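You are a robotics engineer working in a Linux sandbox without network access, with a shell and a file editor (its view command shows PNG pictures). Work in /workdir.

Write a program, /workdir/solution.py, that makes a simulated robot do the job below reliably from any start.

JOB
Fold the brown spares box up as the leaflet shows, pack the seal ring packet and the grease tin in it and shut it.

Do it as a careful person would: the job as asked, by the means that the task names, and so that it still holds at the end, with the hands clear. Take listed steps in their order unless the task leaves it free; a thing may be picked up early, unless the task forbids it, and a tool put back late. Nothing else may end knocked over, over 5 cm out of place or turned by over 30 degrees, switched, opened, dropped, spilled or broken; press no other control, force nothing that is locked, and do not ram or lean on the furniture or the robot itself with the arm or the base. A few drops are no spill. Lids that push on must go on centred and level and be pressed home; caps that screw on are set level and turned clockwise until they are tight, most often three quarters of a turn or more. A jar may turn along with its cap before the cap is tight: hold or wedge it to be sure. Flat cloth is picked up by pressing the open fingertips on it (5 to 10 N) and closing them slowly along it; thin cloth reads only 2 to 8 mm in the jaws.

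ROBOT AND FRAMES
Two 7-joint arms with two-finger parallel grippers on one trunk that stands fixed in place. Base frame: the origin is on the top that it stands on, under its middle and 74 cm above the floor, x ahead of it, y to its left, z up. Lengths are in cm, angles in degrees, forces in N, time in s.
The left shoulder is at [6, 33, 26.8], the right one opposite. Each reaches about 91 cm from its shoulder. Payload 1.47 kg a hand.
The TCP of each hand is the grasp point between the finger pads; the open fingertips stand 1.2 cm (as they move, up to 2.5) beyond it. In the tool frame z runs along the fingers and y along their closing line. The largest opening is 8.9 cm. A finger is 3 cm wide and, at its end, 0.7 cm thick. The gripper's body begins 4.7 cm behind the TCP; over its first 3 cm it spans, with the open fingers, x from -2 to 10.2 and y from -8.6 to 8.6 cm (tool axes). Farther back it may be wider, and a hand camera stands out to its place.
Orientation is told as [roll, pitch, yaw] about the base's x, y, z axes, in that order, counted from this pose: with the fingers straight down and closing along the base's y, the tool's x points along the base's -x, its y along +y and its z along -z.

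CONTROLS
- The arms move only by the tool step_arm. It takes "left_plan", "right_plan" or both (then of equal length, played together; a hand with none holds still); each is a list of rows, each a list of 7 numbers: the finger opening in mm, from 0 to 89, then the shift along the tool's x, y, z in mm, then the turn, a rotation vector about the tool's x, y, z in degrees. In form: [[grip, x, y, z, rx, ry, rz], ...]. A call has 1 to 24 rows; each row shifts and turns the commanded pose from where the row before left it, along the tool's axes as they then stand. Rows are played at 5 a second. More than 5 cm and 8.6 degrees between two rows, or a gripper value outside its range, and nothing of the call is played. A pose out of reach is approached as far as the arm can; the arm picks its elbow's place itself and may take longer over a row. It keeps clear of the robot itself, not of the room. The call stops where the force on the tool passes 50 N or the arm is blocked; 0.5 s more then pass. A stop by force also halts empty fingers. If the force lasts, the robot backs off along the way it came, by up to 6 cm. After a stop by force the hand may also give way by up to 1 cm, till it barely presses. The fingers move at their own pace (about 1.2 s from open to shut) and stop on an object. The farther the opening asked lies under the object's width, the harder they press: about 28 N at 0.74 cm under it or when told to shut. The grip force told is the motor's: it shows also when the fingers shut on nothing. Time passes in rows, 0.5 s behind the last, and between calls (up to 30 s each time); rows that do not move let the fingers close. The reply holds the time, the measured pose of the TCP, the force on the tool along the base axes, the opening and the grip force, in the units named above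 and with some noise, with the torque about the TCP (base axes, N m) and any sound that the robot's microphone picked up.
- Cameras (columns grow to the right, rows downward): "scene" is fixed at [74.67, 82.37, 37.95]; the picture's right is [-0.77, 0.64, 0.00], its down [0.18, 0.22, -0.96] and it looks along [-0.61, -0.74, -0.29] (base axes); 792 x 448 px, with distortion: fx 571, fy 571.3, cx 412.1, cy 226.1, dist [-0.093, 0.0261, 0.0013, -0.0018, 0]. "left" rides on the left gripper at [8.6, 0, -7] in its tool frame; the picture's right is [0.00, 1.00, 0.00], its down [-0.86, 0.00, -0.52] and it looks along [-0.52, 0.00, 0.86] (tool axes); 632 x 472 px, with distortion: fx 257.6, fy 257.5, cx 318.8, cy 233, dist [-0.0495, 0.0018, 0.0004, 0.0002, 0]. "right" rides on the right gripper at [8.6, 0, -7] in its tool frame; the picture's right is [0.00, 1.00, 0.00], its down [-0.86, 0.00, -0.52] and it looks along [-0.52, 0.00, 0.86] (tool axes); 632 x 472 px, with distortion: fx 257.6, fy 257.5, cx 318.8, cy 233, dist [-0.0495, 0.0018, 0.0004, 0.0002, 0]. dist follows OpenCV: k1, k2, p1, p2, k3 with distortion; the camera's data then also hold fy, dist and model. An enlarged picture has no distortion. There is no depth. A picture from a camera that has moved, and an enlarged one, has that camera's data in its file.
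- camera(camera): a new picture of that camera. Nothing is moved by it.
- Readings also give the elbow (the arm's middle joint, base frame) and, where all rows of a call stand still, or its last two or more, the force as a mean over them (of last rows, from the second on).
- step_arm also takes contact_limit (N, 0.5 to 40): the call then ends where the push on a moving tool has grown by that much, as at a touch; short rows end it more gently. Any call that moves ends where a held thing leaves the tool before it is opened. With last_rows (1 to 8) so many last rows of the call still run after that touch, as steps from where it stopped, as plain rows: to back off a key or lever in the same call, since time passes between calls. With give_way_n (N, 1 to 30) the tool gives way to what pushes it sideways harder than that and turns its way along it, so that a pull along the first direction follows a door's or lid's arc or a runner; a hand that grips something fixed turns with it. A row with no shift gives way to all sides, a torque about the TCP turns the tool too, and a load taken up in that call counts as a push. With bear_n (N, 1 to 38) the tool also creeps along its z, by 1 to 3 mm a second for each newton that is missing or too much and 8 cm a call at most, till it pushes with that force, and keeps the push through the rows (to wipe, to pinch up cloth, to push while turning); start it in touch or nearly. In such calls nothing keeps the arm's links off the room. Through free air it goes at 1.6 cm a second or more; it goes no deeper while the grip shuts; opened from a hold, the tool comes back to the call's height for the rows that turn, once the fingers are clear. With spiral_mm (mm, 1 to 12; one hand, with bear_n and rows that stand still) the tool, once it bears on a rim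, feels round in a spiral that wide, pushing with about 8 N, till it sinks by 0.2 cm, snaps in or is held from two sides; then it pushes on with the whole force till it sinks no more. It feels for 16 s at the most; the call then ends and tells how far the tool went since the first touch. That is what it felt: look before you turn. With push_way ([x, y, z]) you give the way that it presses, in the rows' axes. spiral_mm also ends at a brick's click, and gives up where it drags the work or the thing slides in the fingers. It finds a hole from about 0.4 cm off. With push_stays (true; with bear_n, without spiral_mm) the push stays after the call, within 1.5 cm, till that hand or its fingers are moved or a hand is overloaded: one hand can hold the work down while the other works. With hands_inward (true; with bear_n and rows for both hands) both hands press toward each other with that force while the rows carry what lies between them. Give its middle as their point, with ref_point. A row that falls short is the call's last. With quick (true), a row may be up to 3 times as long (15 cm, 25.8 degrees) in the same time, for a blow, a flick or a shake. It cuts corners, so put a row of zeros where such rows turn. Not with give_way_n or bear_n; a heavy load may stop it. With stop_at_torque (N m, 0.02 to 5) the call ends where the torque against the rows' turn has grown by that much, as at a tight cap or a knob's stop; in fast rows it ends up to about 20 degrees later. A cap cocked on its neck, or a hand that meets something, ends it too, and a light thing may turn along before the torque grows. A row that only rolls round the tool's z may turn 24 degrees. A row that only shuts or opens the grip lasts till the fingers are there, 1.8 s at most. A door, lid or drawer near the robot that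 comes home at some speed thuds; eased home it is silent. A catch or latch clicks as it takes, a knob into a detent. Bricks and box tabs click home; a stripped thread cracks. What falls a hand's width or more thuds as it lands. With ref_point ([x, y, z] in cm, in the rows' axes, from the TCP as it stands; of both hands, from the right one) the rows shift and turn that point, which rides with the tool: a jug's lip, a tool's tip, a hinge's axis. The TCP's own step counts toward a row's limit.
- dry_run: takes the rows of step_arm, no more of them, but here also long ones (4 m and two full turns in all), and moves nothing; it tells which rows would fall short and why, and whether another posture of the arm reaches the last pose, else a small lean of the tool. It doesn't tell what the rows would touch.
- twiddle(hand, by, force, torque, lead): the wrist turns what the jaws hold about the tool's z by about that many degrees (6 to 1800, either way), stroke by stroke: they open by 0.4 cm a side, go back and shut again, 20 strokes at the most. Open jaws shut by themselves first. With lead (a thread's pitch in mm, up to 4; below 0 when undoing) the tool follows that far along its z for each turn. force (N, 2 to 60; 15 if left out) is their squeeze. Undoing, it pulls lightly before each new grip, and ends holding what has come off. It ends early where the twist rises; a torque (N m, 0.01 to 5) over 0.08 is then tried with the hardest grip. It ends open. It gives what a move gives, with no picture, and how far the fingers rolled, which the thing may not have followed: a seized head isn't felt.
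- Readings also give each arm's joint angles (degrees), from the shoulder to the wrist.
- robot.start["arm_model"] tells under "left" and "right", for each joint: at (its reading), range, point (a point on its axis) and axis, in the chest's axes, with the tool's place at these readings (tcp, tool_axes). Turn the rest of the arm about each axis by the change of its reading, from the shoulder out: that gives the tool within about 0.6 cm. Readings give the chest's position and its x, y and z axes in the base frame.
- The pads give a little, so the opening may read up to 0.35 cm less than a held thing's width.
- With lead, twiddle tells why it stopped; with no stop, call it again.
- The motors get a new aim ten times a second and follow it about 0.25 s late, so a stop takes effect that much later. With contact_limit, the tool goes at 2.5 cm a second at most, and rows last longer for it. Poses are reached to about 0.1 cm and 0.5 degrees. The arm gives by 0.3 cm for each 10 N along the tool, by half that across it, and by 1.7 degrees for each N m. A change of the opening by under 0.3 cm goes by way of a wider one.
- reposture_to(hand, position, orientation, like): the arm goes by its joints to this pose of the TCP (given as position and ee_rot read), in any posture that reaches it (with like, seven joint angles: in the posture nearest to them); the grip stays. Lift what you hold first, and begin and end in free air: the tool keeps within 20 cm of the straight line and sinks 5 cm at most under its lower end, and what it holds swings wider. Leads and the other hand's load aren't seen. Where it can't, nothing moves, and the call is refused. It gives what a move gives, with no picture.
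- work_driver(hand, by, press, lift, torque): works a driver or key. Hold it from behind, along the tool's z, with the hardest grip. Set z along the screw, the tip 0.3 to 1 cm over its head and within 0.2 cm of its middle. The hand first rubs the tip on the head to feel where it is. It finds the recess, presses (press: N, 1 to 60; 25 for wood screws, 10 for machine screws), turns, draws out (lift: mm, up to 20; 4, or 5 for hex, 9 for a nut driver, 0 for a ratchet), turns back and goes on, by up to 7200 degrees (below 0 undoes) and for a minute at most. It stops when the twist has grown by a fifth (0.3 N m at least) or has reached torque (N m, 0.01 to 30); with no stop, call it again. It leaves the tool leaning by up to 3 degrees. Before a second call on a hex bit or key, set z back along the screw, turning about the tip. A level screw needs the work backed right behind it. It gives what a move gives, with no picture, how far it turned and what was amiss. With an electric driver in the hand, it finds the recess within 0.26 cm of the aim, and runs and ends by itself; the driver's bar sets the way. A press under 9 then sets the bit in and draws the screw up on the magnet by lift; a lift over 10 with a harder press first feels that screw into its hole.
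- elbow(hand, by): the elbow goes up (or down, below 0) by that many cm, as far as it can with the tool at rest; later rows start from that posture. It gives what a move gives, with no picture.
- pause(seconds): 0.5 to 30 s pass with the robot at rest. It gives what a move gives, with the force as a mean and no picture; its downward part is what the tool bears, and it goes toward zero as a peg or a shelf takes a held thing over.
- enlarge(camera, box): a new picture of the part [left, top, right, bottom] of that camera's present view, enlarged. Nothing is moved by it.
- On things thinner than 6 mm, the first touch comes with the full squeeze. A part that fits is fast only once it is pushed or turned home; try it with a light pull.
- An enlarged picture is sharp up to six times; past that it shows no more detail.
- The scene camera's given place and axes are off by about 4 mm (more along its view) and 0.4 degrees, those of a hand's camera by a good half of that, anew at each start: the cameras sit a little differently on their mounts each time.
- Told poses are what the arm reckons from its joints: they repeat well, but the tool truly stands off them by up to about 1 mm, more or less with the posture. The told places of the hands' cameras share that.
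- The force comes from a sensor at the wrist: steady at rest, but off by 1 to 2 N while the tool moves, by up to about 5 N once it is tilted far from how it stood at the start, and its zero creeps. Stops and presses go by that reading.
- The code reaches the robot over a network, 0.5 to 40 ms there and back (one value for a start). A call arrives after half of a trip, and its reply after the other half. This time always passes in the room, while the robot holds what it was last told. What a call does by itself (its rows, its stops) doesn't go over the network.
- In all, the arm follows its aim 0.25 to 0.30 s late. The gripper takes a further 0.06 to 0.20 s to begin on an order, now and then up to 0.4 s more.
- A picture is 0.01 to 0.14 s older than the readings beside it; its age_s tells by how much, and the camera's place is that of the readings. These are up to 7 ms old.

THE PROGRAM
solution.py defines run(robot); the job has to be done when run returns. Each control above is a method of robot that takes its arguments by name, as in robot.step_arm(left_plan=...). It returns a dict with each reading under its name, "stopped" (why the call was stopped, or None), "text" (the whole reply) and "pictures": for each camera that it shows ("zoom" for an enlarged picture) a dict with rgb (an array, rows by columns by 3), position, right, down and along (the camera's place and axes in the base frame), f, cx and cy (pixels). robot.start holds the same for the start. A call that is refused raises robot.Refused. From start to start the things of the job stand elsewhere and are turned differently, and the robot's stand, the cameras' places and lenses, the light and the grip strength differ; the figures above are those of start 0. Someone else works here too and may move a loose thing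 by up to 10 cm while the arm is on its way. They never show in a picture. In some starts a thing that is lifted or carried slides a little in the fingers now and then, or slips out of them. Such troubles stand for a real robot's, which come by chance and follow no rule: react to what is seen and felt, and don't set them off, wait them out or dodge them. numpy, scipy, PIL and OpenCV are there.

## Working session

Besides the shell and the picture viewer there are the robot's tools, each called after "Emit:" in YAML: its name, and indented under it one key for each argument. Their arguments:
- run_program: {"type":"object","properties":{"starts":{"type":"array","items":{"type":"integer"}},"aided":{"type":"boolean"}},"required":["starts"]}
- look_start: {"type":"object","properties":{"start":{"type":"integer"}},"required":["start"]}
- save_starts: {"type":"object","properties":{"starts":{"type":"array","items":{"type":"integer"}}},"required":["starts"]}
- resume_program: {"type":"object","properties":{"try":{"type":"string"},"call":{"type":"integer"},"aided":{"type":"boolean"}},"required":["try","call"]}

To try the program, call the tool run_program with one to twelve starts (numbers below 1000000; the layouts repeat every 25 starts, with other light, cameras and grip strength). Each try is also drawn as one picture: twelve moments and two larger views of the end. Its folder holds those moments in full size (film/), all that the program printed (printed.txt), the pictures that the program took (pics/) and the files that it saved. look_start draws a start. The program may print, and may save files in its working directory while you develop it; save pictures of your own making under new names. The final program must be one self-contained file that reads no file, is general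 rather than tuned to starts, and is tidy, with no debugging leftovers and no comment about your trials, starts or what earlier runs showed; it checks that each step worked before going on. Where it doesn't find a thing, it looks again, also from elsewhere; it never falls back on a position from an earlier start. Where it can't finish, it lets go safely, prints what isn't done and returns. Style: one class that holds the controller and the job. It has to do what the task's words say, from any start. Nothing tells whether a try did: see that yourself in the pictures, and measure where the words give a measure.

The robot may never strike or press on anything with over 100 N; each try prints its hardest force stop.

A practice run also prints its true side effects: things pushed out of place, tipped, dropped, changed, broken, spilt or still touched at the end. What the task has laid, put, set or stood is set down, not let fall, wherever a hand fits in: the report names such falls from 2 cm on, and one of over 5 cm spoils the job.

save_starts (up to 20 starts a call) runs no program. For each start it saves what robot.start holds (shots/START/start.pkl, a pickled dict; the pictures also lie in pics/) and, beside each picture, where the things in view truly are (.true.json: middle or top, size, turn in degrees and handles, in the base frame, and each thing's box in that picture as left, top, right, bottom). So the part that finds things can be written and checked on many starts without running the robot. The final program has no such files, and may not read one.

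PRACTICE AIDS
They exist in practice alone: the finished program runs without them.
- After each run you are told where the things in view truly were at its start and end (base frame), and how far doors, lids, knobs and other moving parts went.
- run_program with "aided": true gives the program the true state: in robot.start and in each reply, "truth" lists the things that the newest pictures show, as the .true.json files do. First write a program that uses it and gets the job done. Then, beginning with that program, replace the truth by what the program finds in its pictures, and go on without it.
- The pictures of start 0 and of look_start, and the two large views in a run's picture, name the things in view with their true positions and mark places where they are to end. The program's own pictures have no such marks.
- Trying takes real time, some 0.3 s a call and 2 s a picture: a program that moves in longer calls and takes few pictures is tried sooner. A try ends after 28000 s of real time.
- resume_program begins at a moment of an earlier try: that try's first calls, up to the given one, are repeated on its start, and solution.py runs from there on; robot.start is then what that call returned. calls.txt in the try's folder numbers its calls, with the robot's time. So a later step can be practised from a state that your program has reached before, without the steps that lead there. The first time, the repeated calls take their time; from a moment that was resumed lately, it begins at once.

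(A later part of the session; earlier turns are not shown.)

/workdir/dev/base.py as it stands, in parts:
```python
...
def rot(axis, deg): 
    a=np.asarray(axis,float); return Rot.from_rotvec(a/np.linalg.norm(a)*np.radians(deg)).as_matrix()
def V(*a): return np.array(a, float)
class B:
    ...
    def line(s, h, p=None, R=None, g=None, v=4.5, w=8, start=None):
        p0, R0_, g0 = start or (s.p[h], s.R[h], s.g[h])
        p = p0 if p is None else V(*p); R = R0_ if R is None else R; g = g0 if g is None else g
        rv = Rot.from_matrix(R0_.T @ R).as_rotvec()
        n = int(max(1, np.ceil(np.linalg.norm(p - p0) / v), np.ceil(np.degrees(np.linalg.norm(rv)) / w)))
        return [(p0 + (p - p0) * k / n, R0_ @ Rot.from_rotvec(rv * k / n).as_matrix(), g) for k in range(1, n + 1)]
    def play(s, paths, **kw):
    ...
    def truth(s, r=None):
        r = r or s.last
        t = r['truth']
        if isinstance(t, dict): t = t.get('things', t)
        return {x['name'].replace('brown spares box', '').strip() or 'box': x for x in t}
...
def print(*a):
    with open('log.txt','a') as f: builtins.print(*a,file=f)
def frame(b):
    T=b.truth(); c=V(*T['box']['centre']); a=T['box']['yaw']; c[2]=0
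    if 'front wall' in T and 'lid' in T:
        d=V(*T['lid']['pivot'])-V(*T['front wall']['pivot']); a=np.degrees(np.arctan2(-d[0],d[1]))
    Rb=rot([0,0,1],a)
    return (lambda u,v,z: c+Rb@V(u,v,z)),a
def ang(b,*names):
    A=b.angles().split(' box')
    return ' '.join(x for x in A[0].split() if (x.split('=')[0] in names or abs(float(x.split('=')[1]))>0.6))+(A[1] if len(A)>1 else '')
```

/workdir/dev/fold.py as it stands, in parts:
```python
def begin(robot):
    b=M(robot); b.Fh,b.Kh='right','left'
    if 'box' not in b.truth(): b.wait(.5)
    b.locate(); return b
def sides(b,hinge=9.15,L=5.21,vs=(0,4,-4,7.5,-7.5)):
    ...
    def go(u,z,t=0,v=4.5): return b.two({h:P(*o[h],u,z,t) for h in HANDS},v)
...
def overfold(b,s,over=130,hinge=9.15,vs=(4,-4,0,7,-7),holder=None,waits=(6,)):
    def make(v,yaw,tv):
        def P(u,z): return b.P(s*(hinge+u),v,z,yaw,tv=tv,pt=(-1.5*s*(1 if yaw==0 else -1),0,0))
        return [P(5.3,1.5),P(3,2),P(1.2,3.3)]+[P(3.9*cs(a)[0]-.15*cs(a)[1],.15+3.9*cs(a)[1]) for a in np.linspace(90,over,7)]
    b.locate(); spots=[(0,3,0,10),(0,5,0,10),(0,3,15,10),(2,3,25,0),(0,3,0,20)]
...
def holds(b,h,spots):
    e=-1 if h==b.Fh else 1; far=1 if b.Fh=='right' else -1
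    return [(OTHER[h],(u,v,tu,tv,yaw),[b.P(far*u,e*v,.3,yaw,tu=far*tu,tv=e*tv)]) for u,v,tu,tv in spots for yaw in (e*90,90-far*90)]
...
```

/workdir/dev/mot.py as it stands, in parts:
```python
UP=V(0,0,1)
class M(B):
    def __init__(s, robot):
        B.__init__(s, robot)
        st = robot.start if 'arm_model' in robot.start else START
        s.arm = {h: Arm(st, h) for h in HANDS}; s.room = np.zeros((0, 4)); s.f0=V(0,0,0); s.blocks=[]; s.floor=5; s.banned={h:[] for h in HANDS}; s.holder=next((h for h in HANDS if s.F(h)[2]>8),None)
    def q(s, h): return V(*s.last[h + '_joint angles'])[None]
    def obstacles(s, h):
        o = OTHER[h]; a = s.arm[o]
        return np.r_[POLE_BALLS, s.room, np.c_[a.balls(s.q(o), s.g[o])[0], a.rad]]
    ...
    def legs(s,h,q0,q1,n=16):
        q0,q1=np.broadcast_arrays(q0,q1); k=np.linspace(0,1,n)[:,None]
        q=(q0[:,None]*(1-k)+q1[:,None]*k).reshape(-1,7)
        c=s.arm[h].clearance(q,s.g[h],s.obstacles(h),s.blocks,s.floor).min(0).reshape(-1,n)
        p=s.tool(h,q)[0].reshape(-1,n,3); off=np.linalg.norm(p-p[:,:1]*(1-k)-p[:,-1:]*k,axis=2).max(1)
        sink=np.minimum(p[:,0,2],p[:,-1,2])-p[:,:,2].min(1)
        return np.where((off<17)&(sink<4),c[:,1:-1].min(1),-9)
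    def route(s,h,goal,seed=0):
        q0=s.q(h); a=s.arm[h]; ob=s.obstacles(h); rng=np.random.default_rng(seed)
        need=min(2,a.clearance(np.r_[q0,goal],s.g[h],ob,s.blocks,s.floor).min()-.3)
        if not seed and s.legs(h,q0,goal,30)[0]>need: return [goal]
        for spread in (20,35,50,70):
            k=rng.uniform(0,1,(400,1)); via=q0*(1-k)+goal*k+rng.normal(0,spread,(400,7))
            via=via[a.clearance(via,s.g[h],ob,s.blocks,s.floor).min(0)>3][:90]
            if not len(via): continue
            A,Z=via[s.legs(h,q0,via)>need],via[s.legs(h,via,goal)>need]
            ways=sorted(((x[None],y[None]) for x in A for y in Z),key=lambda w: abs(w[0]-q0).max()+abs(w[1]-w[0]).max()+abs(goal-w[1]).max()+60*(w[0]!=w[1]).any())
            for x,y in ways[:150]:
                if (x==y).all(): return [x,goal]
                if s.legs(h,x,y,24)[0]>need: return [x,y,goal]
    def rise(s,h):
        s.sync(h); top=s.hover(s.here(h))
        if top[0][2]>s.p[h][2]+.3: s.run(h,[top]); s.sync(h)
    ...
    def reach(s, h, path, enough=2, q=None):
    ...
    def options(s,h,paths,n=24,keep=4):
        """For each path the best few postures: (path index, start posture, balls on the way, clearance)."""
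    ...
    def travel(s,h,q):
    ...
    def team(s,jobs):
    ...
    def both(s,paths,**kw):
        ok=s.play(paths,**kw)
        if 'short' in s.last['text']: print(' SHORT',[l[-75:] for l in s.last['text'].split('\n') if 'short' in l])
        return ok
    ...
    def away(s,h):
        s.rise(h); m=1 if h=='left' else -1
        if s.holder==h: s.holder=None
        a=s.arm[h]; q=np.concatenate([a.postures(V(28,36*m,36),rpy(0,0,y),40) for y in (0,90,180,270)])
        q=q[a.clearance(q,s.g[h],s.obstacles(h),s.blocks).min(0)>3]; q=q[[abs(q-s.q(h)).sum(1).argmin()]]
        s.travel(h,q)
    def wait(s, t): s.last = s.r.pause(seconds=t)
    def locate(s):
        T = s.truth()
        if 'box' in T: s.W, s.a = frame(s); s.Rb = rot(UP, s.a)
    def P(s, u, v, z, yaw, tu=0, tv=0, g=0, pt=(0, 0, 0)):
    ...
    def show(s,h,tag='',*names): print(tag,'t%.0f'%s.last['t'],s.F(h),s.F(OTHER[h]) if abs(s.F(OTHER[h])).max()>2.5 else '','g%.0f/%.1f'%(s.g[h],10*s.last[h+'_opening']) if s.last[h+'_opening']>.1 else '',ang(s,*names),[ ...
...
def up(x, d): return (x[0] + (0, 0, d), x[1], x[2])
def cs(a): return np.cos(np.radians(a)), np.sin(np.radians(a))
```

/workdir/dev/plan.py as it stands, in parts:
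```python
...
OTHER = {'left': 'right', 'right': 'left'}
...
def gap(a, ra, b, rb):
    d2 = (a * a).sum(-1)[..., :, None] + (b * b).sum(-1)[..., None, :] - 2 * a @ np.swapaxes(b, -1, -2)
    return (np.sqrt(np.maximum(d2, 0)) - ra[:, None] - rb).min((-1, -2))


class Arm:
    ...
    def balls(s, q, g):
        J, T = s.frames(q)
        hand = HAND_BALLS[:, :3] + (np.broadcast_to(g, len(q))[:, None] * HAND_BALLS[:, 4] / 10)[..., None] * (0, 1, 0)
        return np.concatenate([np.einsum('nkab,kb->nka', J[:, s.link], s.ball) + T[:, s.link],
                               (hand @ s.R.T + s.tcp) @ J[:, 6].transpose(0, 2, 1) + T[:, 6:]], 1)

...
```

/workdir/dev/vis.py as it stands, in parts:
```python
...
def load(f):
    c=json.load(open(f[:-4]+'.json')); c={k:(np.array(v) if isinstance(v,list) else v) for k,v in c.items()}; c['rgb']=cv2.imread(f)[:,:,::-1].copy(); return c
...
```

```bash
cd /workdir; cat >> dev/fold.py <<'E'
def pinches(b,h,vs=(4,6,2),lift=2):
    far=1 if b.Fh=='right' else -1
    return [(OTHER[h],(v,yaw,tv),[b.P(far*9.5,v,1.3,yaw,tv=tv,g=30)]) for tv in (0,15) for v in vs for yaw in (90,-90)]
def front(b):
    far=1 if b.Fh=='right' else -1; h,k=b.Fh,b.Kh; R=11.2
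    def make(u,yaw,turn):
        def P(v,z,u=u): return b.P(far*u,-9.65-v,z,yaw,pt=(1.5*np.sign(yaw),0,0))
        def Q(w,g,z,t=turn): return b.P(far*1,-9.8+w-g/20,z,yaw+t,g=g)
        lift=[P(R+1,.15),P(R-.45,.15)]
        arc=[P(R*cs(a)[0]-np.interp(a,[0,30,90],[.45,.5,0]),max(.15,np.interp(a,[0,25],[1.6,0])+R*cs(a)[1]-1.5)) for a in np.linspace(5,90,18)]
        over=[P(4.3*cs(a)[0],5.5+4.3*cs(a)[1],np.interp(a,[90,180],[u,1])) for a in np.linspace(100,180,9)]
        return lift,arc,over,[Q(4,0,5.6,0),Q(4,0,5.6)],[Q(4,g,5.6) for g in np.linspace(6,60,10)],[Q(3.8,55,4.2),Q(3.4,38,3.2),Q(2.5,26,2),Q(1.5,15,1.3),Q(.5,0,1.2)]
    b.locate()
    def key(o): m=make(*o); return [m[0][0],m[1][-1],m[3][0],m[3][1],m[4][-1],m[5][-1]]
    plan=b.team({h:[(h,o,key(o)) for o in [(u,y,t) for u in (5,) for y in (-90,90) for t in (90,-90)]],k:pinches(b,k)})
    pose=plan[k][2][0]; b.run(k,[pose]); pose=(pose[0],pose[1],0); b.run(k,[pose]); b.show(k,'pinched')
    b.run(k,[up(pose,2)],v=1); b.show(k,'lifted'); b.locate()
    lift,arc,over,spin,opn,close=make(*plan[h][1])
    b.run(h,lift[:1]); b.run(h,lift[1:],v=.4); b.show(h,'touch')
    b.both({h:arc[:5],k:[up(pose,z) for z in np.linspace(1.6,0,5)]}); b.show(h,'arc')
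    if b.truth()['front wall']['now']<10: return
    for part in (arc[5:11],arc[11:],over[:4],over[4:]): b.run(h,part); b.show(h,'arc')
    b.run(k,[(pose[0],pose[1],30)]); b.away(k); b.show(h,'released')
    b.run(h,spin); b.show(h,'spun'); b.run(h,opn); b.show(h,'open')
    for x in close: b.run(h,[x],v=.4); b.show(h,'close')
    b.run(h,[(x[0],x[1],40)]); b.show(h,'let go'); b.rise(h)
E
cat > dev/e5.py <<'E'
def run(robot):
    b=begin(robot)
    front(b)
E
bash dev/mk dev/fold.py dev/e5.py
```

```text
(no output)
```

Emit:
resume_program:
  try: "036_start10"
  call: 109
  aided: true

```text
start 10: the program ran to its end; ended at 304 s after 28 calls; force stops 0; side effects: spares inner is still touched; picture: runs/037_start10/film.png
truly, at the start (base frame, cm): brown spares box middle [23.7, 7.5, 0.2], turned 1.0 degrees; seal ring packet middle [24.5, -26.1, 0.9], turned 120.0 degrees; brown spares box inside top [23.7, 7.7, 0.3], turned 1.0 degrees; grease tin middle [11.6, -23.1, 0.9], turned -118.0 degrees; brown spares box right side middle [35.6, 7.7, 0.2], turned to 0.0 degrees (shut 90.0, open 0.0); brown spares box right front ear middle [35.7, -4.6, 0.2], turned to -0.0 degrees (shut 90.0, open 0.0); brown spares box right back ear middle [35.4, 19.9, 0.2], turned to 0.0 degrees (shut 90.0, open 0.0); brown spares box front wall middle [23.9, -4.8, 0.2], turned to -0.0 degrees (shut 90.0, open 0.0); brown spares box back wall middle [23.6, 19.9, 0.2], turned to -0.0 degrees (shut 90.0, open 0.0); brown spares box wall top middle [23.9, -7.8, 0.2], turned to -0.0 degrees (shut 90.0, open 0.0); brown spares box inner wall middle [24.0, -10.7, 0.2], turned to -0.0 degrees (shut 90.0, open 0.0); brown spares box right lid wing middle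 [34.2, 32.1, 0.2], turned to 0.0 degrees (shut 90.0, open 0.0); brown spares box lid middle [23.5, 31.7, 0.2], turned to 0.0 degrees (shut 90.0, open 0.0); brown spares box left side middle [11.9, 7.4, 0.2], turned to 0.0 degrees (shut 90.0, open 0.0); brown spares box left front ear middle [12.1, -4.9, 0.2], turned to -0.0 degrees (shut 90.0, open 0.0); brown spares box left back ear middle [11.8, 19.6, 0.2], turned to 0.0 degrees (shut 90.0, open 0.0)
truly, at the end (base frame, cm): brown spares box middle [23.4, 6.4, 1.3], turned 0.0 degrees; seal ring packet middle [24.5, -26.1, 0.9], turned 120.0 degrees; brown spares box inside top [23.4, 6.6, 1.5], turned 0.0 degrees; grease tin middle [11.6, -23.1, 0.9], turned -118.0 degrees; brown spares box wall top middle [23.5, -3.0, 7.7], turned to 68.7 degrees (shut 90.0, open 0.0); brown spares box inner wall middle [23.5, -0.3, 7.0], turned to 42.7 degrees (shut 90.0, open 0.0); brown spares box front wall middle [23.5, -3.3, 5.0], turned to 82.9 degrees (shut 90.0, open 0.0); brown spares box right front ear middle [29.9, -2.6, 5.1], turned to 88.8 degrees (shut 90.0, open 0.0); brown spares box right side middle [32.7, 6.7, 4.0], turned to 86.8 degrees (shut 90.0, open 0.0); brown spares box left side middle [14.1, 6.6, 4.0], turned to 86.8 degrees (shut 90.0, open 0.0); brown spares box right back ear middle [29.8, 16.6, 3.1], turned to 77.6 degrees (shut 90.0, open 0.0); brown spares box left back ear middle [16.9, 16.5, 3.1], turned to 77.9 degrees (shut 90.0, open 0.0); brown spares box back wall middle [23.4, 18.6, 0.3], turned to 3.5 degrees (shut 90.0, open 0.0); brown spares box lid middle [23.3, 30.4, 0.2], turned to 2.3 degrees (shut 90.0, open 0.0); brown spares box right lid wing middle [34.1, 30.9, 0.2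], turned to 0.0 degrees (shut 90.0, open 0.0); brown spares box left lid wing middle [12.5, 30.7, 0.2], turned to 0.3 degrees (shut 90.0, open 0.0)
truly, parts that move: brown spares box right side turns from 90 (shut) to 0 (open) degrees: 0 at the start, 0 to 128.1 on the way, 86.8 at the end; brown spares box right front ear turns from 90 (shut) to 0 (open) degrees: -0 at the start, -0 to 137.4 on the way, 88.8 at the end; brown spares box right back ear turns from 90 (shut) to 0 (open) degrees: 0 at the start, 0 to 137.6 on the way, 77.6 at the end; brown spares box front wall turns from 90 (shut) to 0 (open) degrees: -0 at the start, -0 to 90.5 on the way, 82.9 at the end; brown spares box back wall turns from 90 (shut) to 0 (open) degrees: -0 at the start, -0.3 to 3.5 on the way, 3.5 at the end; brown spares box wall top turns from 90 (shut) to 0 (open) degrees: -0 at the start, -0 to 97 on the way, 68.7 at the end; brown spares box inner wall turns from 90 (shut) to 0 (open) degrees: -0 at the start, -0 to 64.5 on the way, 42.7 at the end; brown spares box right lid wing turns from 90 (shut) to 0 (open) degrees: 0 at the start, 0 to 0 on the way, 0 at the end
```

```bash
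cd /workdir; bash dev/l
```

```text
team 1.3 [('right', (6, 90, 15)), ('right', (5, -90, 90))] 1s
pinched t269 [-0.4  0.5  0. ]  g0/2.8 LBE=78 LFE=77 LS=74 RBE=78 RFE=78 RS=90 [24.1, 7.7, 0.2] 0.0 t0 
lifted t270 [-0.2  0.4 -0.7]  g0/2.8 LBE=78 LFE=77 LS=74 RBE=78 RFE=78 RS=85 [24.2, 7.7, 1.3] 0.0 t5 
touch t272 [-0.7 -6.8  0.2] [ 0.3  7.  -0.1]  FW=1 LBE=78 LFE=77 LS=74 RBE=78 RFE=78 RS=84 [24.2, 8.1, 1.2] 0.0 t6 
arc t274 [-1.  -7.7  2.1] [0.3 7.1 0.7]  FW=12 IW=12 LBE=78 LFE=77 LS=74 RBE=78 RFE=78 RS=90 WT=13 [24.2, 7.9, 0.2] 0.0 t0 
arc t275 [ 0.  -2.3  0.3] [-0.1  2.7 -0.4]  FW=35 IW=12 LBE=78 LFE=77 LS=74 RBE=78 RFE=85 RS=89 WT=28 [24.2, 7.7, 0.2] 0.0 t0 
arc t277 [ 0.1 -1.5  0.8]   FW=78 IW=7 LBE=78 LFE=86 LS=73 RBE=78 RFE=89 RS=90 WT=22 [24.2, 7.7, 0.2] 0.0 t0 
arc t279 [ 1.9 -3.   2.8]   FW=90 IW=11 LBE=78 LFE=97 LS=73 RBE=78 RFE=90 RS=90 WT=29 [24.0, 7.8, 0.2] -1.0 t0 
arc t280 [ 2.7 -0.6  5.2] [-2.6  1.7 -0.9]  FW=90 IW=15 LBE=78 LFE=111 LS=86 RBE=78 RFE=90 RS=89 WT=74 [24.0, 7.8, 0.2] -1.0 t0 
released t288 [1.3 0.8 4.6]   FW=90 IW=11 LBE=78 LFE=110 LS=87 RBE=78 RFE=90 RS=89 WT=79 [23.9, 7.8, 0.2] -1.0 t0 
spun t291 [ 0.6 -0.4  4.1]   FW=87 IW=9 LBE=78 LFE=98 LS=88 RBE=78 RFE=89 RS=88 WT=84 [23.6, 8.4, 0.2] -1.0 t0 
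open t294 [0.2 1.5 3.3]  g60/60.4 FW=83 IW=10 LBE=78 LFE=92 LS=88 RBE=78 RFE=89 RS=88 WT=85 [23.7, 8.3, 0.2] -1.0 t0 
close t295 [-0.8  1.3  6.7]  g55/55.2 FW=84 IW=24 LBE=78 LFE=91 LS=90 RBE=78 RFE=89 RS=90 WT=89 [23.7, 8.1, 0.2] -1.0 t0 
close t296 [0.3 0.4 4.3]  g38/38.8 FW=87 IW=40 LBE=78 LFE=89 LS=90 RBE=78 RFE=89 RS=90 WT=90 [23.7, 7.7, 0.2] -1.0 t0 
STOP stopped in row 3 (right hand): the held thing left the tool; the commanded 
close t299 [-1.1 -0.9  5.6]  g26/27.2 FW=89 IW=54 LBE=78 LFE=90 LS=90 RBE=78 RFE=90 RS=90 WT=97 [23.5, 7.7, 0.2] 0.0 t0 
close t300 [-5.4 -2.5 17.6]  g15/22.0 FW=89 IW=64 LBE=78 LFE=90 LS=90 RBE=78 RFE=90 RS=90 WT=96 [23.5, 7.7, 0.2] 0.0 t0 
close t301 [-5.2 -0.9 20.4]  g0/22.0 FW=89 IW=64 LBE=78 LFE=90 LS=90 RBE=78 RFE=90 RS=90 WT=96 [23.5, 7.7, 0.2] 0.0 t0 
let go t303 [-0.2  0.9  2.3]  g40/40.4 FW=88 IW=57 LBE=78 LFE=89 LS=89 RBE=78 RFE=89 RS=89 WT=86 [23.5, 7.5, 0.2] 0.0 t0 
```

```bash
cd /workdir; tail -9 runs/037_start10/calls.txt; cat > dev/e6.py <<'E'
def run(robot):
    b=begin(robot); h='right'
    def Q(w,g,z,tv=0): return b.P(1,-9.8+w-g/20,z,0,g=g,tv=tv)
    b.show(h,'start')
    for x in (Q(3.4,35,2),Q(3,31,1),Q(2.5,26,.6),Q(2,20,.6),Q(1.5,15,.6),Q(1,10,.6),Q(.5,0,.6),Q(.5,0,1.0),Q(.5,0,1.5),Q(.5,0,1,-6),Q(.5,0,.6)):
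        b.play({h:b.line(h,*x,v=.4)}); b.show(h,'close %.0f'%b.last['right_grip_force'])
    b.run(h,[(x[0],x[1],40)]); b.show(h,'let go'); b.rise(h); b.show(h,'end')
E
bash dev/mk dev/fold.py dev/e6.py
```

```text
129 293.8 s step_arm
130 295.1 s step_arm
131 296.3 s step_arm
132 297.8 s step_arm
133 298.8 s step_arm
134 300.0 s step_arm
135 300.7 s step_arm
136 302.8 s step_arm
137 303.8 s step_arm
```

Emit:
resume_program:
  try: "037_start10"
  call: 131
  aided: true

```text
start 10: the program ran to its end; ended at 312 s after 13 calls; force stops 0; side effects: none; picture: runs/038_start10/film.png
truly, at the start (base frame, cm): brown spares box middle [23.7, 7.5, 0.2], turned 1.0 degrees; seal ring packet middle [24.5, -26.1, 0.9], turned 120.0 degrees; brown spares box inside top [23.7, 7.7, 0.3], turned 1.0 degrees; grease tin middle [11.6, -23.1, 0.9], turned -118.0 degrees; brown spares box right side middle [35.6, 7.7, 0.2], turned to 0.0 degrees (shut 90.0, open 0.0); brown spares box right front ear middle [35.7, -4.6, 0.2], turned to -0.0 degrees (shut 90.0, open 0.0); brown spares box right back ear middle [35.4, 19.9, 0.2], turned to 0.0 degrees (shut 90.0, open 0.0); brown spares box front wall middle [23.9, -4.8, 0.2], turned to -0.0 degrees (shut 90.0, open 0.0); brown spares box back wall middle [23.6, 19.9, 0.2], turned to -0.0 degrees (shut 90.0, open 0.0); brown spares box wall top middle [23.9, -7.8, 0.2], turned to -0.0 degrees (shut 90.0, open 0.0); brown spares box inner wall middle [24.0, -10.7, 0.2], turned to -0.0 degrees (shut 90.0, open 0.0); brown spares box right lid wing middle [34.2, 32.1, 0.2], turned to 0.0 degrees (shut 90.0, open 0.0); brown spares box lid middle [23.5, 31.7, 0.2], turned to 0.0 degrees (shut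 90.0, open 0.0); brown spares box left side middle [11.9, 7.4, 0.2], turned to 0.0 degrees (shut 90.0, open 0.0); brown spares box left front ear middle [12.1, -4.9, 0.2], turned to -0.0 degrees (shut 90.0, open 0.0); brown spares box left back ear middle [11.8, 19.6, 0.2], turned to 0.0 degrees (shut 90.0, open 0.0)
truly, at the end (base frame, cm): brown spares box middle [23.4, 7.5, 0.2], turned -1.0 degrees; seal ring packet middle [24.5, -26.1, 0.9], turned 120.0 degrees; brown spares box inside top [23.4, 7.7, 0.3], turned -1.0 degrees; grease tin middle [11.6, -23.1, 0.9], turned -118.0 degrees; brown spares box wall top middle [23.2, -1.8, 5.6], turned to 72.5 degrees (shut 90.0, open 0.0); brown spares box inner wall middle [23.2, -1.4, 3.0], turned to 106.4 degrees (shut 90.0, open 0.0); brown spares box front wall middle [23.2, -2.1, 2.8], turned to 89.9 degrees (shut 90.0, open 0.0); brown spares box right front ear middle [29.5, -1.9, 2.9], turned to 89.6 degrees (shut 90.0, open 0.0); brown spares box left front ear middle [16.9, -1.7, 2.9], turned to 89.6 degrees (shut 90.0, open 0.0); brown spares box right side middle [32.6, 7.3, 2.8], turned to 88.4 degrees (shut 90.0, open 0.0); brown spares box left side middle [14.2, 7.7, 2.8], turned to 88.4 degrees (shut 90.0, open 0.0); brown spares box right back ear middle [30.0, 17.4, 2.9], turned to 77.5 degrees (shut 90.0, open 0.0); brown spares box left back ear middle [17.3, 17.6, 2.9], turned to 77.8 degrees (shut 90.0, open 0.0); brown spares box back wall middle [23.7, 19.9, 0.2], turned to -0.0 degrees (shut 90.0, open 0.0); brown spares box lid middle [23.9, 31.7, 0.2], turned to 0.0 degrees (shut 90.0, open 0.0); brown spares box right lid wing middle [34.7, 31.8, 0.2], turned to 0.1 degrees (shut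 90.0, open 0.0)
truly, parts that move: brown spares box right side turns from 90 (shut) to 0 (open) degrees: 0 at the start, 0 to 90 on the way, 88.4 at the end; brown spares box right front ear turns from 90 (shut) to 0 (open) degrees: -0 at the start, -0 to 90.1 on the way, 89.6 at the end; brown spares box right back ear turns from 90 (shut) to 0 (open) degrees: 0 at the start, 0 to 78.1 on the way, 77.5 at the end; brown spares box front wall turns from 90 (shut) to 0 (open) degrees: -0 at the start, -0 to 90.5 on the way, 89.9 at the end; brown spares box back wall turns from 90 (shut) to 0 (open) degrees: -0 at the start, -2.8 to 0.6 on the way, -0 at the end; brown spares box wall top turns from 90 (shut) to 0 (open) degrees: -0 at the start, -0 to 97 on the way, 72.5 at the end; brown spares box inner wall turns from 90 (shut) to 0 (open) degrees: -0 at the start, -0 to 109 on the way, 106.4 at the end; brown spares box right lid wing turns from 90 (shut) to 0 (open) degrees: 0 at the start, 0 to 0.1 on the way, 0.1 at the end
```

```bash
cd /workdir; bash dev/l
```

```text
start t296 [0.3 0.4 4.3]  g39/38.8 FW=87 IW=40 LBE=78 LFE=89 LS=90 RBE=78 RFE=89 RS=90 WT=90 [23.7, 7.7, 0.2] -1.0 t0 
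close 1 t298 [0.9 0.4 4.4]  g35/35.2 FW=88 IW=46 LBE=78 LFE=90 LS=90 RBE=78 RFE=90 RS=90 WT=97 [23.4, 7.7, 0.2] -1.0 t0 
close 2 t299 [-0.2  0.2  3.8]  g31/32.0 FW=89 IW=56 LBE=78 LFE=90 LS=90 RBE=78 RFE=90 RS=90 WT=97 [23.4, 7.6, 0.2] -1.0 t0 
close 9 t300 [-0.1 -0.8  1.2]  g26/33.2 BW=1 FW=88 IW=66 LBE=78 LFE=89 LS=89 RBE=78 RFE=90 RS=89 WT=86 [23.3, 7.1, 0.2] -1.0 t1 
close 12 t302 [-0.1  0.3  0.8]  g20/24.0 FW=89 IW=76 LBE=78 LFE=90 LS=89 RBE=78 RFE=90 RS=89 WT=88 [23.4, 7.4, 0.2] -1.0 t0 
close 16 t303 [-0.1  0.   1.3]  g15/20.8 FW=89 IW=87 LBE=78 LFE=90 LS=89 RBE=78 RFE=90 RS=89 WT=80 [23.4, 7.3, 0.2] -1.0 t0 
close 13 t304 [-0.1 -0.5  0.5]  g10/15.2 FW=89 IW=102 LBE=78 LFE=90 LS=88 RBE=78 RFE=90 RS=88 WT=71 [23.4, 7.3, 0.2] -1.0 t0 
close 14 t306 [-0.1  0.   0.4]  g0/9.2 FW=90 IW=109 LBE=78 LFE=90 LS=88 RBE=78 RFE=90 RS=88 WT=71 [23.4, 7.6, 0.2] -1.0 t0 
close 14 t307 [-0.1 -0.3  0.1]  g0/9.2 BW=-1 FW=90 IW=109 LBE=78 LFE=90 LS=88 RBE=78 RFE=90 RS=88 WT=71 [23.4, 7.6, 0.6] -1.0 t0 
close 14 t308 [-0.1 -0.2 -0.6]  g0/9.2 BW=-1 FW=90 IW=109 LBE=78 LFE=90 LS=88 RBE=78 RFE=90 RS=88 WT=71 [23.4, 7.5, 1.0] -1.0 t0 
close 13 t309 [-0.4 -0.2 -0.6]  g0/9.2 BW=-3 FW=90 IW=109 LBE=78 LFE=90 LS=88 L=-2 RBE=78 RFE=90 RS=88 WT=71 [23.4, 7.6, 1.5] -1.0 t5 
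close 14 t310 [ 0.1  0.1 -0.2]  g0/9.2 FW=90 IW=108 LBE=78 LFE=90 LS=88 RBE=78 RFE=90 RS=88 WT=72 [23.4, 7.6, 0.2] -1.0 t0 
let go t311 [-0.2 -0.1 -0.1]  g40/39.6 FW=90 IW=106 LBE=78 LFE=90 LS=88 RBE=78 RFE=90 RS=88 WT=72 [23.4, 7.5, 0.2] -1.0 t0 
end t312 [ 0.1 -0.2 -0.1]  g40/39.6 FW=90 IW=106 LBE=78 LFE=90 LS=88 RBE=78 RFE=90 RS=88 WT=72 [23.4, 7.5, 0.2] -1.0 t0 
```

```bash
cd /workdir; tail -3 runs/038_start10/calls.txt; cat > dev/e6.py <<'E'
def run(robot):
    b=begin(robot); h='right'
    def Q(w,g,z,tv=0): return b.P(1,-9.8+w-g/20,z,0,g=g,tv=tv)
    def show(t):
        b.show(h,t); print('   ',{k:v for k,v in b.last.items() if not k.startswith(('left','right','chest')) and k not in ('text','truth','pictures','t','stopped')})
    for x in (Q(3.4,35,2),Q(3,35,.8),Q(2,20,.8),Q(.5,0,.8)):
        b.play({h:b.line(h,*x,v=.4)}); show('close')
    print(b.last['text'])
    b.run(h,[(x[0],x[1],40)]); show('let go'); b.locate()
    b.run(h,[Q(2.5,40,7),Q(.7,0,7),Q(.7,0,7),Q(.7,0,6.2)]); b.wait(1)
    for z in (5.7,5.4,5.1,6.5): b.run(h,[Q(.7,0,z)],v=.3); show('press')
    b.run(h,[Q(.7,0,9)]); b.reach(h,[b.P(0,-2,9,90,g=89)])
    cv2.imwrite('in.png',robot.camera(camera=h)['pictures'][h]['rgb'][:,:,::-1])
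E
bash dev/mk dev/fold.py dev/e6.py
```

```text
142 309.6 s step_arm
143 311.0 s step_arm
144 312.0 s step_arm
```

Emit:
resume_program:
  try: "037_start10"
  call: 131
  aided: true

```text
start 10: the program ran to its end; ended at 314 s after 14 calls; force stops 0; side effects: none; picture: runs/039_start10/film.png
truly, at the start (base frame, cm): brown spares box middle [23.7, 7.5, 0.2], turned 1.0 degrees; seal ring packet middle [24.5, -26.1, 0.9], turned 120.0 degrees; brown spares box inside top [23.7, 7.7, 0.3], turned 1.0 degrees; grease tin middle [11.6, -23.1, 0.9], turned -118.0 degrees; brown spares box right side middle [35.6, 7.7, 0.2], turned to 0.0 degrees (shut 90.0, open 0.0); brown spares box right front ear middle [35.7, -4.6, 0.2], turned to -0.0 degrees (shut 90.0, open 0.0); brown spares box right back ear middle [35.4, 19.9, 0.2], turned to 0.0 degrees (shut 90.0, open 0.0); brown spares box front wall middle [23.9, -4.8, 0.2], turned to -0.0 degrees (shut 90.0, open 0.0); brown spares box back wall middle [23.6, 19.9, 0.2], turned to -0.0 degrees (shut 90.0, open 0.0); brown spares box wall top middle [23.9, -7.8, 0.2], turned to -0.0 degrees (shut 90.0, open 0.0); brown spares box inner wall middle [24.0, -10.7, 0.2], turned to -0.0 degrees (shut 90.0, open 0.0); brown spares box right lid wing middle [34.2, 32.1, 0.2], turned to 0.0 degrees (shut 90.0, open 0.0); brown spares box lid middle [23.5, 31.7, 0.2], turned to 0.0 degrees (shut 90.0, open 0.0); brown spares box left side middle [11.9, 7.4, 0.2], turned to 0.0 degrees (shut 90.0, open 0.0); brown spares box left front ear middle [12.1, -4.9, 0.2], turned to -0.0 degrees (shut 90.0, open 0.0); brown spares box left back ear middle [11.8, 19.6, 0.2], turned to 0.0 degrees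 (shut 90.0, open 0.0)
truly, at the end (base frame, cm): brown spares box middle [23.4, 7.4, 0.2], turned -1.0 degrees; seal ring packet middle [24.5, -26.1, 0.9], turned 120.0 degrees; brown spares box inside top [23.4, 7.6, 0.3], turned -1.0 degrees; grease tin middle [11.6, -23.1, 0.9], turned -118.0 degrees; brown spares box wall top middle [23.2, -2.0, 5.6], turned to 71.9 degrees (shut 90.0, open 0.0); brown spares box inner wall middle [23.2, -1.3, 3.1], turned to 101.5 degrees (shut 90.0, open 0.0); brown spares box front wall middle [23.2, -2.3, 2.8], turned to 89.3 degrees (shut 90.0, open 0.0); brown spares box left side middle [14.2, 7.6, 2.8], turned to 88.2 degrees (shut 90.0, open 0.0); brown spares box right side middle [32.6, 7.3, 2.8], turned to 88.2 degrees (shut 90.0, open 0.0); brown spares box right front ear middle [29.5, -2.0, 2.9], turned to 89.6 degrees (shut 90.0, open 0.0); brown spares box left back ear middle [17.2, 17.4, 2.9], turned to 77.9 degrees (shut 90.0, open 0.0); brown spares box right back ear middle [29.9, 17.2, 2.9], turned to 77.6 degrees (shut 90.0, open 0.0); brown spares box back wall middle [23.6, 19.7, 0.2], turned to 0.0 degrees (shut 90.0, open 0.0); brown spares box lid middle [23.8, 31.5, 0.2], turned to -0.0 degrees (shut 90.0, open 0.0); brown spares box left lid wing middle [13.0, 32.1, 0.2], turned to 0.3 degrees (shut 90.0, open 0.0); brown spares box right lid wing middle [34.6, 31.7, 0.2], turned to 0.0 degrees (shut 90.0, open 0.0)
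truly, parts that move: brown spares box right side turns from 90 (shut) to 0 (open) degrees: 0 at the start, 0 to 90 on the way, 88.2 at the end; brown spares box right front ear turns from 90 (shut) to 0 (open) degrees: -0 at the start, -0 to 89.7 on the way, 89.6 at the end; brown spares box right back ear turns from 90 (shut) to 0 (open) degrees: 0 at the start, 0 to 78 on the way, 77.6 at the end; brown spares box front wall turns from 90 (shut) to 0 (open) degrees: -0 at the start, -0 to 89.5 on the way, 89.3 at the end; brown spares box back wall turns from 90 (shut) to 0 (open) degrees: -0 at the start, -0 to 0.6 on the way, 0 at the end; brown spares box wall top turns from 90 (shut) to 0 (open) degrees: -0 at the start, -0 to 97 on the way, 71.9 at the end; brown spares box inner wall turns from 90 (shut) to 0 (open) degrees: -0 at the start, -0 to 102.6 on the way, 101.5 at the end; brown spares box right lid wing turns from 90 (shut) to 0 (open) degrees: 0 at the start, 0 to 0 on the way, 0 at the end
```

```bash
cd /workdir; bash dev/l; tail -1 runs/039_start10/calls.txt
```

```text
close t298 [1.2 0.6 4.3]  g35/35.2 FW=88 IW=46 LBE=78 LS=90 RBE=78 RFE=90 RS=90 WT=97 [23.4, 7.7, 0.2] -1.0 t0 
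    {}
close t299 [0.2 0.9 2.3]  g35/35.6 FW=89 IW=53 LBE=78 LS=90 RBE=78 RFE=90 RS=90 WT=96 [23.4, 7.2, 0.2] -1.0 t0 
    {}
close t300 [-0.3  0.4  1.5]  g20/24.8 BW=1 FW=89 IW=72 LBE=78 LS=90 RBE=78 RFE=90 RS=89 WT=90 [23.4, 7.4, 0.3] -1.0 t1 
    {}
close t302 [ 0.2 -0.2  1.5]  g0/18.4 FW=89 IW=94 LBE=78 LS=88 RBE=78 RFE=90 RS=88 WT=76 [23.4, 7.2, 0.2] -1.0 t0 
    {}
t: 301.5
left_position: [28.01, 36.0, 36.04]
left_ee_rot: [0.2, 0.1, 179.9]
left_contact_force: [-0.2, 0.1, -0.2]
left_torque: [0.01, -0.02, -0.01]
left_opening: 3.0
left_grip_force: 0.0
left_joint angles: [40.9, -58.0, -23.9, 132.7, -20.3, 101.9, 23.2]
left_elbow: [-9.5, 49.22, 46.4]
right_position: [24.55, -1.72, 3.1]
right_ee_rot: [-0.8, 0.1, 179.0]
right_contact_force: [0.2, -0.2, 1.5]
right_torque: [0.35, -0.01, 0.03]
right_opening: 1.84
right_grip_force: 19.4
right_joint angles: [14.2, 5.6, 43.5, 151.5, -8.8, 23.9, 66.5]
right_elbow: [11.6, -27.92, 55.6]
right joints allow a turn about the tool's z of: [110.0, -280.0]
chest position: [0.01, -0.01, 26.8]
chest axes: [[1.0, 0.0, 0.0], [0.0, 1.0, 0.0], [0.0, 0.0, 1.0]]
let go t303 [ 0.  -0.2  0.1]  g40/40.0 FW=89 IW=103 LBE=78 LS=88 RBE=78 RFE=90 RS=88 WT=71 [23.3, 7.3, 0.2] -1.0 t0 
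    {}
press t307 [-1.4 -1.9  5.5]   FW=89 IW=102 LBE=78 LS=88 RBE=78 RFE=90 RS=88 WT=72 [23.3, 7.4, 0.2] -1.0 t0 
    {}
press t308 [-2.3 -4.2 12.9]   FW=89 IW=102 LBE=78 LS=88 RBE=78 RFE=90 RS=88 WT=72 [23.4, 7.4, 0.2] -1.0 t0 
    {}
press t309 [-5.8 -5.8 21.4]   FW=90 IW=102 LBE=78 LS=88 RBE=78 RFE=90 RS=88 WT=72 [23.4, 7.4, 0.2] -1.0 t0 
    {}
press t310 [-0.1 -0.2 -0.2]   FW=89 IW=102 LBE=78 LS=88 RBE=78 RFE=90 RS=88 WT=72 [23.4, 7.4, 0.2] -1.0 t0 
    {}
145 314.4 s camera
```

View /workdir/runs/039_start10/in.png

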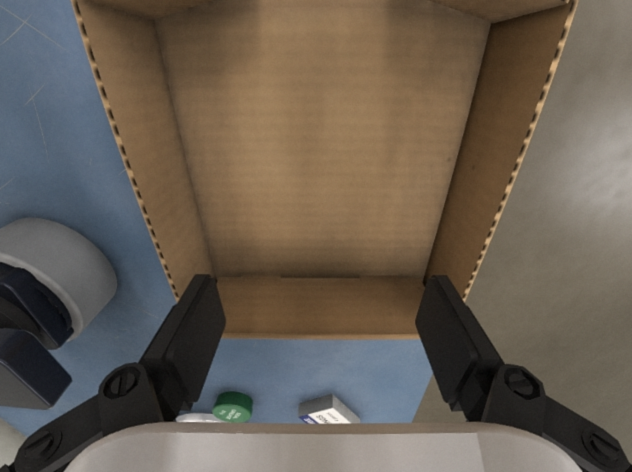

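```bash
cd /workdir; python3 - <<'E'
import json,glob
T=json.load(open(glob.glob('shots/10/pics/*scene.true.json')[0])); T=T.get('things',T) if isinstance(T,dict) else T
for x in T:
    if x['name'].endswith(('back wall','box','flap')): print(x)
names=set()
for f in glob.glob('shots/*/pics/*.true.json'):
    T=json.load(open(f)); T=T.get('things',T) if isinstance(T,dict) else T
    names|={x['name'] for x in T}
print(names)
E
```

```text
{'name': 'brown spares box', 'centre': [23.7, 7.5, 0.2], 'size': [18.3, 19.3, 0.3], 'yaw': 1.0, 'tilt': 0, 'foot_top_z': [0.0, 0.3], 'box': [383, 178, 479, 270]}
{'name': 'brown spares box back wall', 'centre': [23.6, 19.9, 0.2], 'moves': 'turns', 'axis': [1.0, 0.01, 0.0], 'pivot': [23.6, 17.2, 0.2], 'now': -0.0, 'shut_open': [90.0, 0.0], 'box': [435, 166, 495, 214]}
{'seal ring packet', 'brown spares box right back ear', 'brown spares box left front ear', 'brown spares box lid', 'brown spares box right lid wing', 'parts bin', 'brown spares box lid flap', 'brown spares box inner wall', 'brown spares box inside', 'brown spares box front wall', 'leaflet', 'brown spares box left side', 'brown spares box left lid wing', 'brown spares box back wall', 'brown spares box right front ear', 'grease tin', 'brown spares box wall top', 'brown spares box', 'brown spares box left back ear', 'marker pen', 'brown spares box right side'}
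```

```bash
cd /workdir; python3 - <<'E'
s=open('dev/mot.py').read()
s=s.replace("""        if 'box' in T: s.W, s.a = frame(s); s.Rb = rot(UP, s.a)""","""        for k,v in (('back wall',9.65),('lid',15),('front wall',-9.65)):
            if k in T:
                ax=V(*T[k]['axis'])*np.sign(v); s.a=np.degrees(np.arctan2(ax[1],ax[0]))
                for l,r in (('left lid wing','right lid wing'),('left side','right side')):
                    if l in T and r in T: d=V(*T[r]['pivot'])-T[l]['pivot']; s.a=np.degrees(np.arctan2(d[1],d[0]))
                s.Rb=rot(UP,s.a); s.c=(V(*T[k]['pivot'])-s.Rb[:,1]*v)*(1,1,0); return
        print(' not located')
    def W(s,u,v,z): return s.c+s.Rb@V(u,v,z)
    def block(s,lo,hi):
        return np.array([np.r_[e*s.Rb[:,i],e*(s.Rb[:,i]@s.c+x[i])] for i in range(3) for e,x in ((-1,lo),(1,hi))])
    def solo(s,h,jobs):
        s.rise(h); w,q,balls,c=s.options(h,[x[1] for x in jobs]); ob=s.obstacles(h)
        c=np.minimum(c,gap(balls[:,:,5:],s.arm[h].rad[5:],ob[:,:3],ob[:,3]).min(1))
        k=(np.minimum(c,3)-abs(q-s.q(h)).sum(1)/1500-.3*w/len(jobs)).argmax(); tag,path=jobs[w[k]]; print('solo %.1f'%c[k],h,tag)
        s.go(h,g=path[0][2])
        if not s.travel(h,q[[k]]): raise Exception('no way')
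        return tag""")
s=s.replace("s.obstacles(h),s.blocks,s.floor)","s.obstacles(h),s.blocks+s.tall,s.floor)").replace("ob,s.blocks,s.floor)","ob,s.blocks+s.tall,s.floor)").replace("s.floor=5;","s.floor=5; s.tall=[];")
open('dev/mot.py','w').write(s)
E
cat >> dev/fold.py <<'E'
def turned(pose,point,axis,deg):
    R=rot(axis,deg); return (point+R@(pose[0]-point),R@pose[1],pose[2])
def grip(pose,g): return (pose[0],pose[1],g)
def back(pose,d): return (pose[0]-pose[1][:,2]*d,pose[1],pose[2])
def seat(b,yaw=0):
    h=b.Fh
    def Q(w,g,z): return b.P(1,-9.8+w-g/20,z,yaw,g=g)
    for x in (Q(3.4,35,2),Q(3,35,.7),Q(2,20,.7),Q(.5,0,.7),Q(.5,0,.7),Q(.5,0,.7)): b.play({h:b.line(h,*x,v=.4)})
    b.show(h,'shut')
    b.run(h,[(b.p[h]+(0,-15,.1),b.R[h],0)],v=1.5); b.go(h,g=40); b.show(h,'let go'); b.locate()
    b.run(h,[Q(2.5,40,7),Q(.7,0,7),Q(.7,0,7),Q(.7,0,6.2)]); b.wait(1)
    for z in (5.7,5.4,5.1,6.5): b.run(h,[Q(.7,0,z)],v=.3); b.show(h,'press'); print([l for l in b.last['text'].split('\n') if not l.startswith(('left','right','chest','t:'))])
def swing(b,a0,a1,a2):
    h=b.Fh; b.locate()
    def S(yaw,a,g=0): return turned(b.P(0,-9.3,1.3,yaw,g=g),b.W(0,9.65,.15),b.Rb[:,0],-a)
    yaw=b.solo(h,[(y,[back(S(y,a0,50),6)]+[S(y,a) for a in (a0,(a0+a1)/2,a1)]) for y in (0,180)])
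    b.run(h,[back(S(yaw,a0,50),6),S(yaw,a0,50)]); b.go(h,g=0); b.show(h,'gripped')
    for x,y in ((a0,a1),(a1,a2)): b.run(h,[S(yaw,a) for a in np.linspace(x,y,int(abs(x-y)/5)+2)]); b.show(h,'swung')
    b.go(h,g=50); b.run(h,[back(S(yaw,a2,50),7)]); b.show(h,'free')
def flap(b,over=135):
    far=1 if b.Fh=='right' else -1; h,k=b.Kh,b.Fh; R=4.4
    def make(u,yaw,tu):
        def P(v,z): return b.P(far*u,33.3+v,z,yaw,tu=far*tu,pt=(-1.5*np.sign(yaw),0,0))
        lift=[P(R+1,.15),P(R-.8,.15)]
        arc=[P(R*cs(a)[0]-np.interp(a,[0,30,90],[.8,.7,0]),max(.15,np.interp(a,[0,40],[1.6,0])+R*cs(a)[1]-1.3)) for a in np.linspace(7.5,90,12)]
        return lift,arc,[P(3.3*cs(a)[0]-.15*cs(a)[1],.15+3.3*cs(a)[1]) for a in np.linspace(90,over,7)]
    b.locate()
    def key(o): m=make(*o); return [m[0][0],m[1][-1],m[2][-1]]
    plan=b.team({h:[(h,o,key(o)) for o in [(u,y,t) for t in (0,15) for u in (5,3) for y in (90,-90)]],k:[(h,(v,yaw,tv),[b.P(far*8.65,v,1,yaw,tv=tv,g=30)]) for tv in (0,-15) for v in (24,22,20.5) for yaw in (-90,90)]})
    pose=plan[k][2][0]; b.run(k,[pose]); pose=grip(pose,0); b.run(k,[pose]); b.show(k,'pinched')
    b.run(k,[up(pose,2)],v=1); b.show(k,'lifted')
    lift,arc,over=make(*plan[h][1])
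    b.run(h,lift[:1]); b.run(h,lift[1:],v=.4); b.show(h,'touch')
    b.both({h:arc[:5],k:[up(pose,z) for z in np.linspace(1.6,0,5)]}); b.show(h,'arc')
    for part in (arc[5:],over): b.run(h,part); b.show(h,'arc')
    b.wait(4); b.run(h,over[::-1]+arc[:6:-1]+[up(arc[7],4)]); b.go(k,g=30); b.show(h,'done')
E
sed -i 's/def ang(b,\*names):/HIDE=[]\ndef ang(b,*names):/; s/or abs(float(x.split(.=.)\[1\]))>0.6))/or abs(float(x.split("=")[1]))>0.6 and x.split("=")[0] not in HIDE))/' dev/base.py
cat > dev/e5.py <<'E'
def lidholds(b,h,spots):
    return [(k,o,[(p[0][0]+b.Rb[:,1]*24.5,)+p[0][1:]]) for k,o,p in holds(b,h,spots)]
def run(robot):
    b=begin(robot); HIDE.extend('LBE RBE LFE RFE LS RS'.split())
    seat(b); HIDE.extend(['FW','WT']); swing(b,0,90,48); b.tall=[b.block((-9.5,-4,0),(9.5,5,19)),b.block((-9.5,0,0),(9.5,10,11))]
    sides(b,8.65,4.45,(26,28,24,29.5))
    for s in (1,-1): overfold(b,s,160,8.65,(26,29,23),lidholds)
    flap(b)
E
sed -i 's/P(3.9\*cs(a)\[0\]-.15\*cs(a)\[1\],.15+3.9\*cs(a)\[1\])/P(r*cs(a)[0]-.15*cs(a)[1],.15+r*cs(a)[1])/; s/^    def make(v,yaw,tv):/    r=3.9 if hinge>9 else 3.4\n    def make(v,yaw,tv):/; s/P(1.2,3.3)\]/P(1.2,r-.6)]/' dev/fold.py
bash dev/mk dev/fold.py dev/e5.py
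```

```text
(no output)
```

Emit:
resume_program:
  try: "037_start10"
  call: 131
  aided: true

```text
start 10: the program ran to its end; ended at 459 s after 90 calls; force stops 0; side effects: spares on the floor; picture: runs/040_start10/film.png
truly, at the start (base frame, cm): brown spares box middle [23.7, 7.5, 0.2], turned 1.0 degrees; seal ring packet middle [24.5, -26.1, 0.9], turned 120.0 degrees; brown spares box inside top [23.7, 7.7, 0.3], turned 1.0 degrees; grease tin middle [11.6, -23.1, 0.9], turned -118.0 degrees; brown spares box right side middle [35.6, 7.7, 0.2], turned to 0.0 degrees (shut 90.0, open 0.0); brown spares box right front ear middle [35.7, -4.6, 0.2], turned to -0.0 degrees (shut 90.0, open 0.0); brown spares box right back ear middle [35.4, 19.9, 0.2], turned to 0.0 degrees (shut 90.0, open 0.0); brown spares box front wall middle [23.9, -4.8, 0.2], turned to -0.0 degrees (shut 90.0, open 0.0); brown spares box back wall middle [23.6, 19.9, 0.2], turned to -0.0 degrees (shut 90.0, open 0.0); brown spares box wall top middle [23.9, -7.8, 0.2], turned to -0.0 degrees (shut 90.0, open 0.0); brown spares box inner wall middle [24.0, -10.7, 0.2], turned to -0.0 degrees (shut 90.0, open 0.0); brown spares box right lid wing middle [34.2, 32.1, 0.2], turned to 0.0 degrees (shut 90.0, open 0.0); brown spares box lid middle [23.5, 31.7, 0.2], turned to 0.0 degrees (shut 90.0, open 0.0); brown spares box left side middle [11.9, 7.4, 0.2], turned to 0.0 degrees (shut 90.0, open 0.0); brown spares box left front ear middle [12.1, -4.9, 0.2], turned to -0.0 degrees (shut 90.0, open 0.0); brown spares box left back ear middle [11.8, 19.6, 0.2], turned to 0.0 degrees (shut 90.0, open 0.0)
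truly, at the end (base frame, cm): brown spares box middle [33.2, 19.8, -73.8], turned 143.0 degrees; seal ring packet middle [24.9, -36.3, 0.9], turned 84.0 degrees; brown spares box inside top [33.1, 19.7, -73.7], turned 143.0 degrees; grease tin middle [11.6, -23.1, 0.9], turned -118.0 degrees
truly, parts that move: brown spares box right side turns from 90 (shut) to 0 (open) degrees: 0 at the start, 0 to 90 on the way, 88.5 at the end; brown spares box right front ear turns from 90 (shut) to 0 (open) degrees: -0 at the start, -0 to 90.4 on the way, 89.6 at the end; brown spares box right back ear turns from 90 (shut) to 0 (open) degrees: 0 at the start, 0 to 85.4 on the way, 77.3 at the end; brown spares box front wall turns from 90 (shut) to 0 (open) degrees: -0 at the start, -0 to 90.5 on the way, 89.7 at the end; brown spares box back wall turns from 90 (shut) to 0 (open) degrees: -0 at the start, -0.4 to 46.6 on the way, 13.9 at the end; brown spares box wall top turns from 90 (shut) to 0 (open) degrees: -0 at the start, -0 to 97 on the way, 75.4 at the end; brown spares box inner wall turns from 90 (shut) to 0 (open) degrees: -0 at the start, -0 to 108.9 on the way, 103.6 at the end; brown spares box right lid wing turns from 90 (shut) to 0 (open) degrees: 0 at the start, 0 to 100.4 on the way, 46.6 at the end
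```

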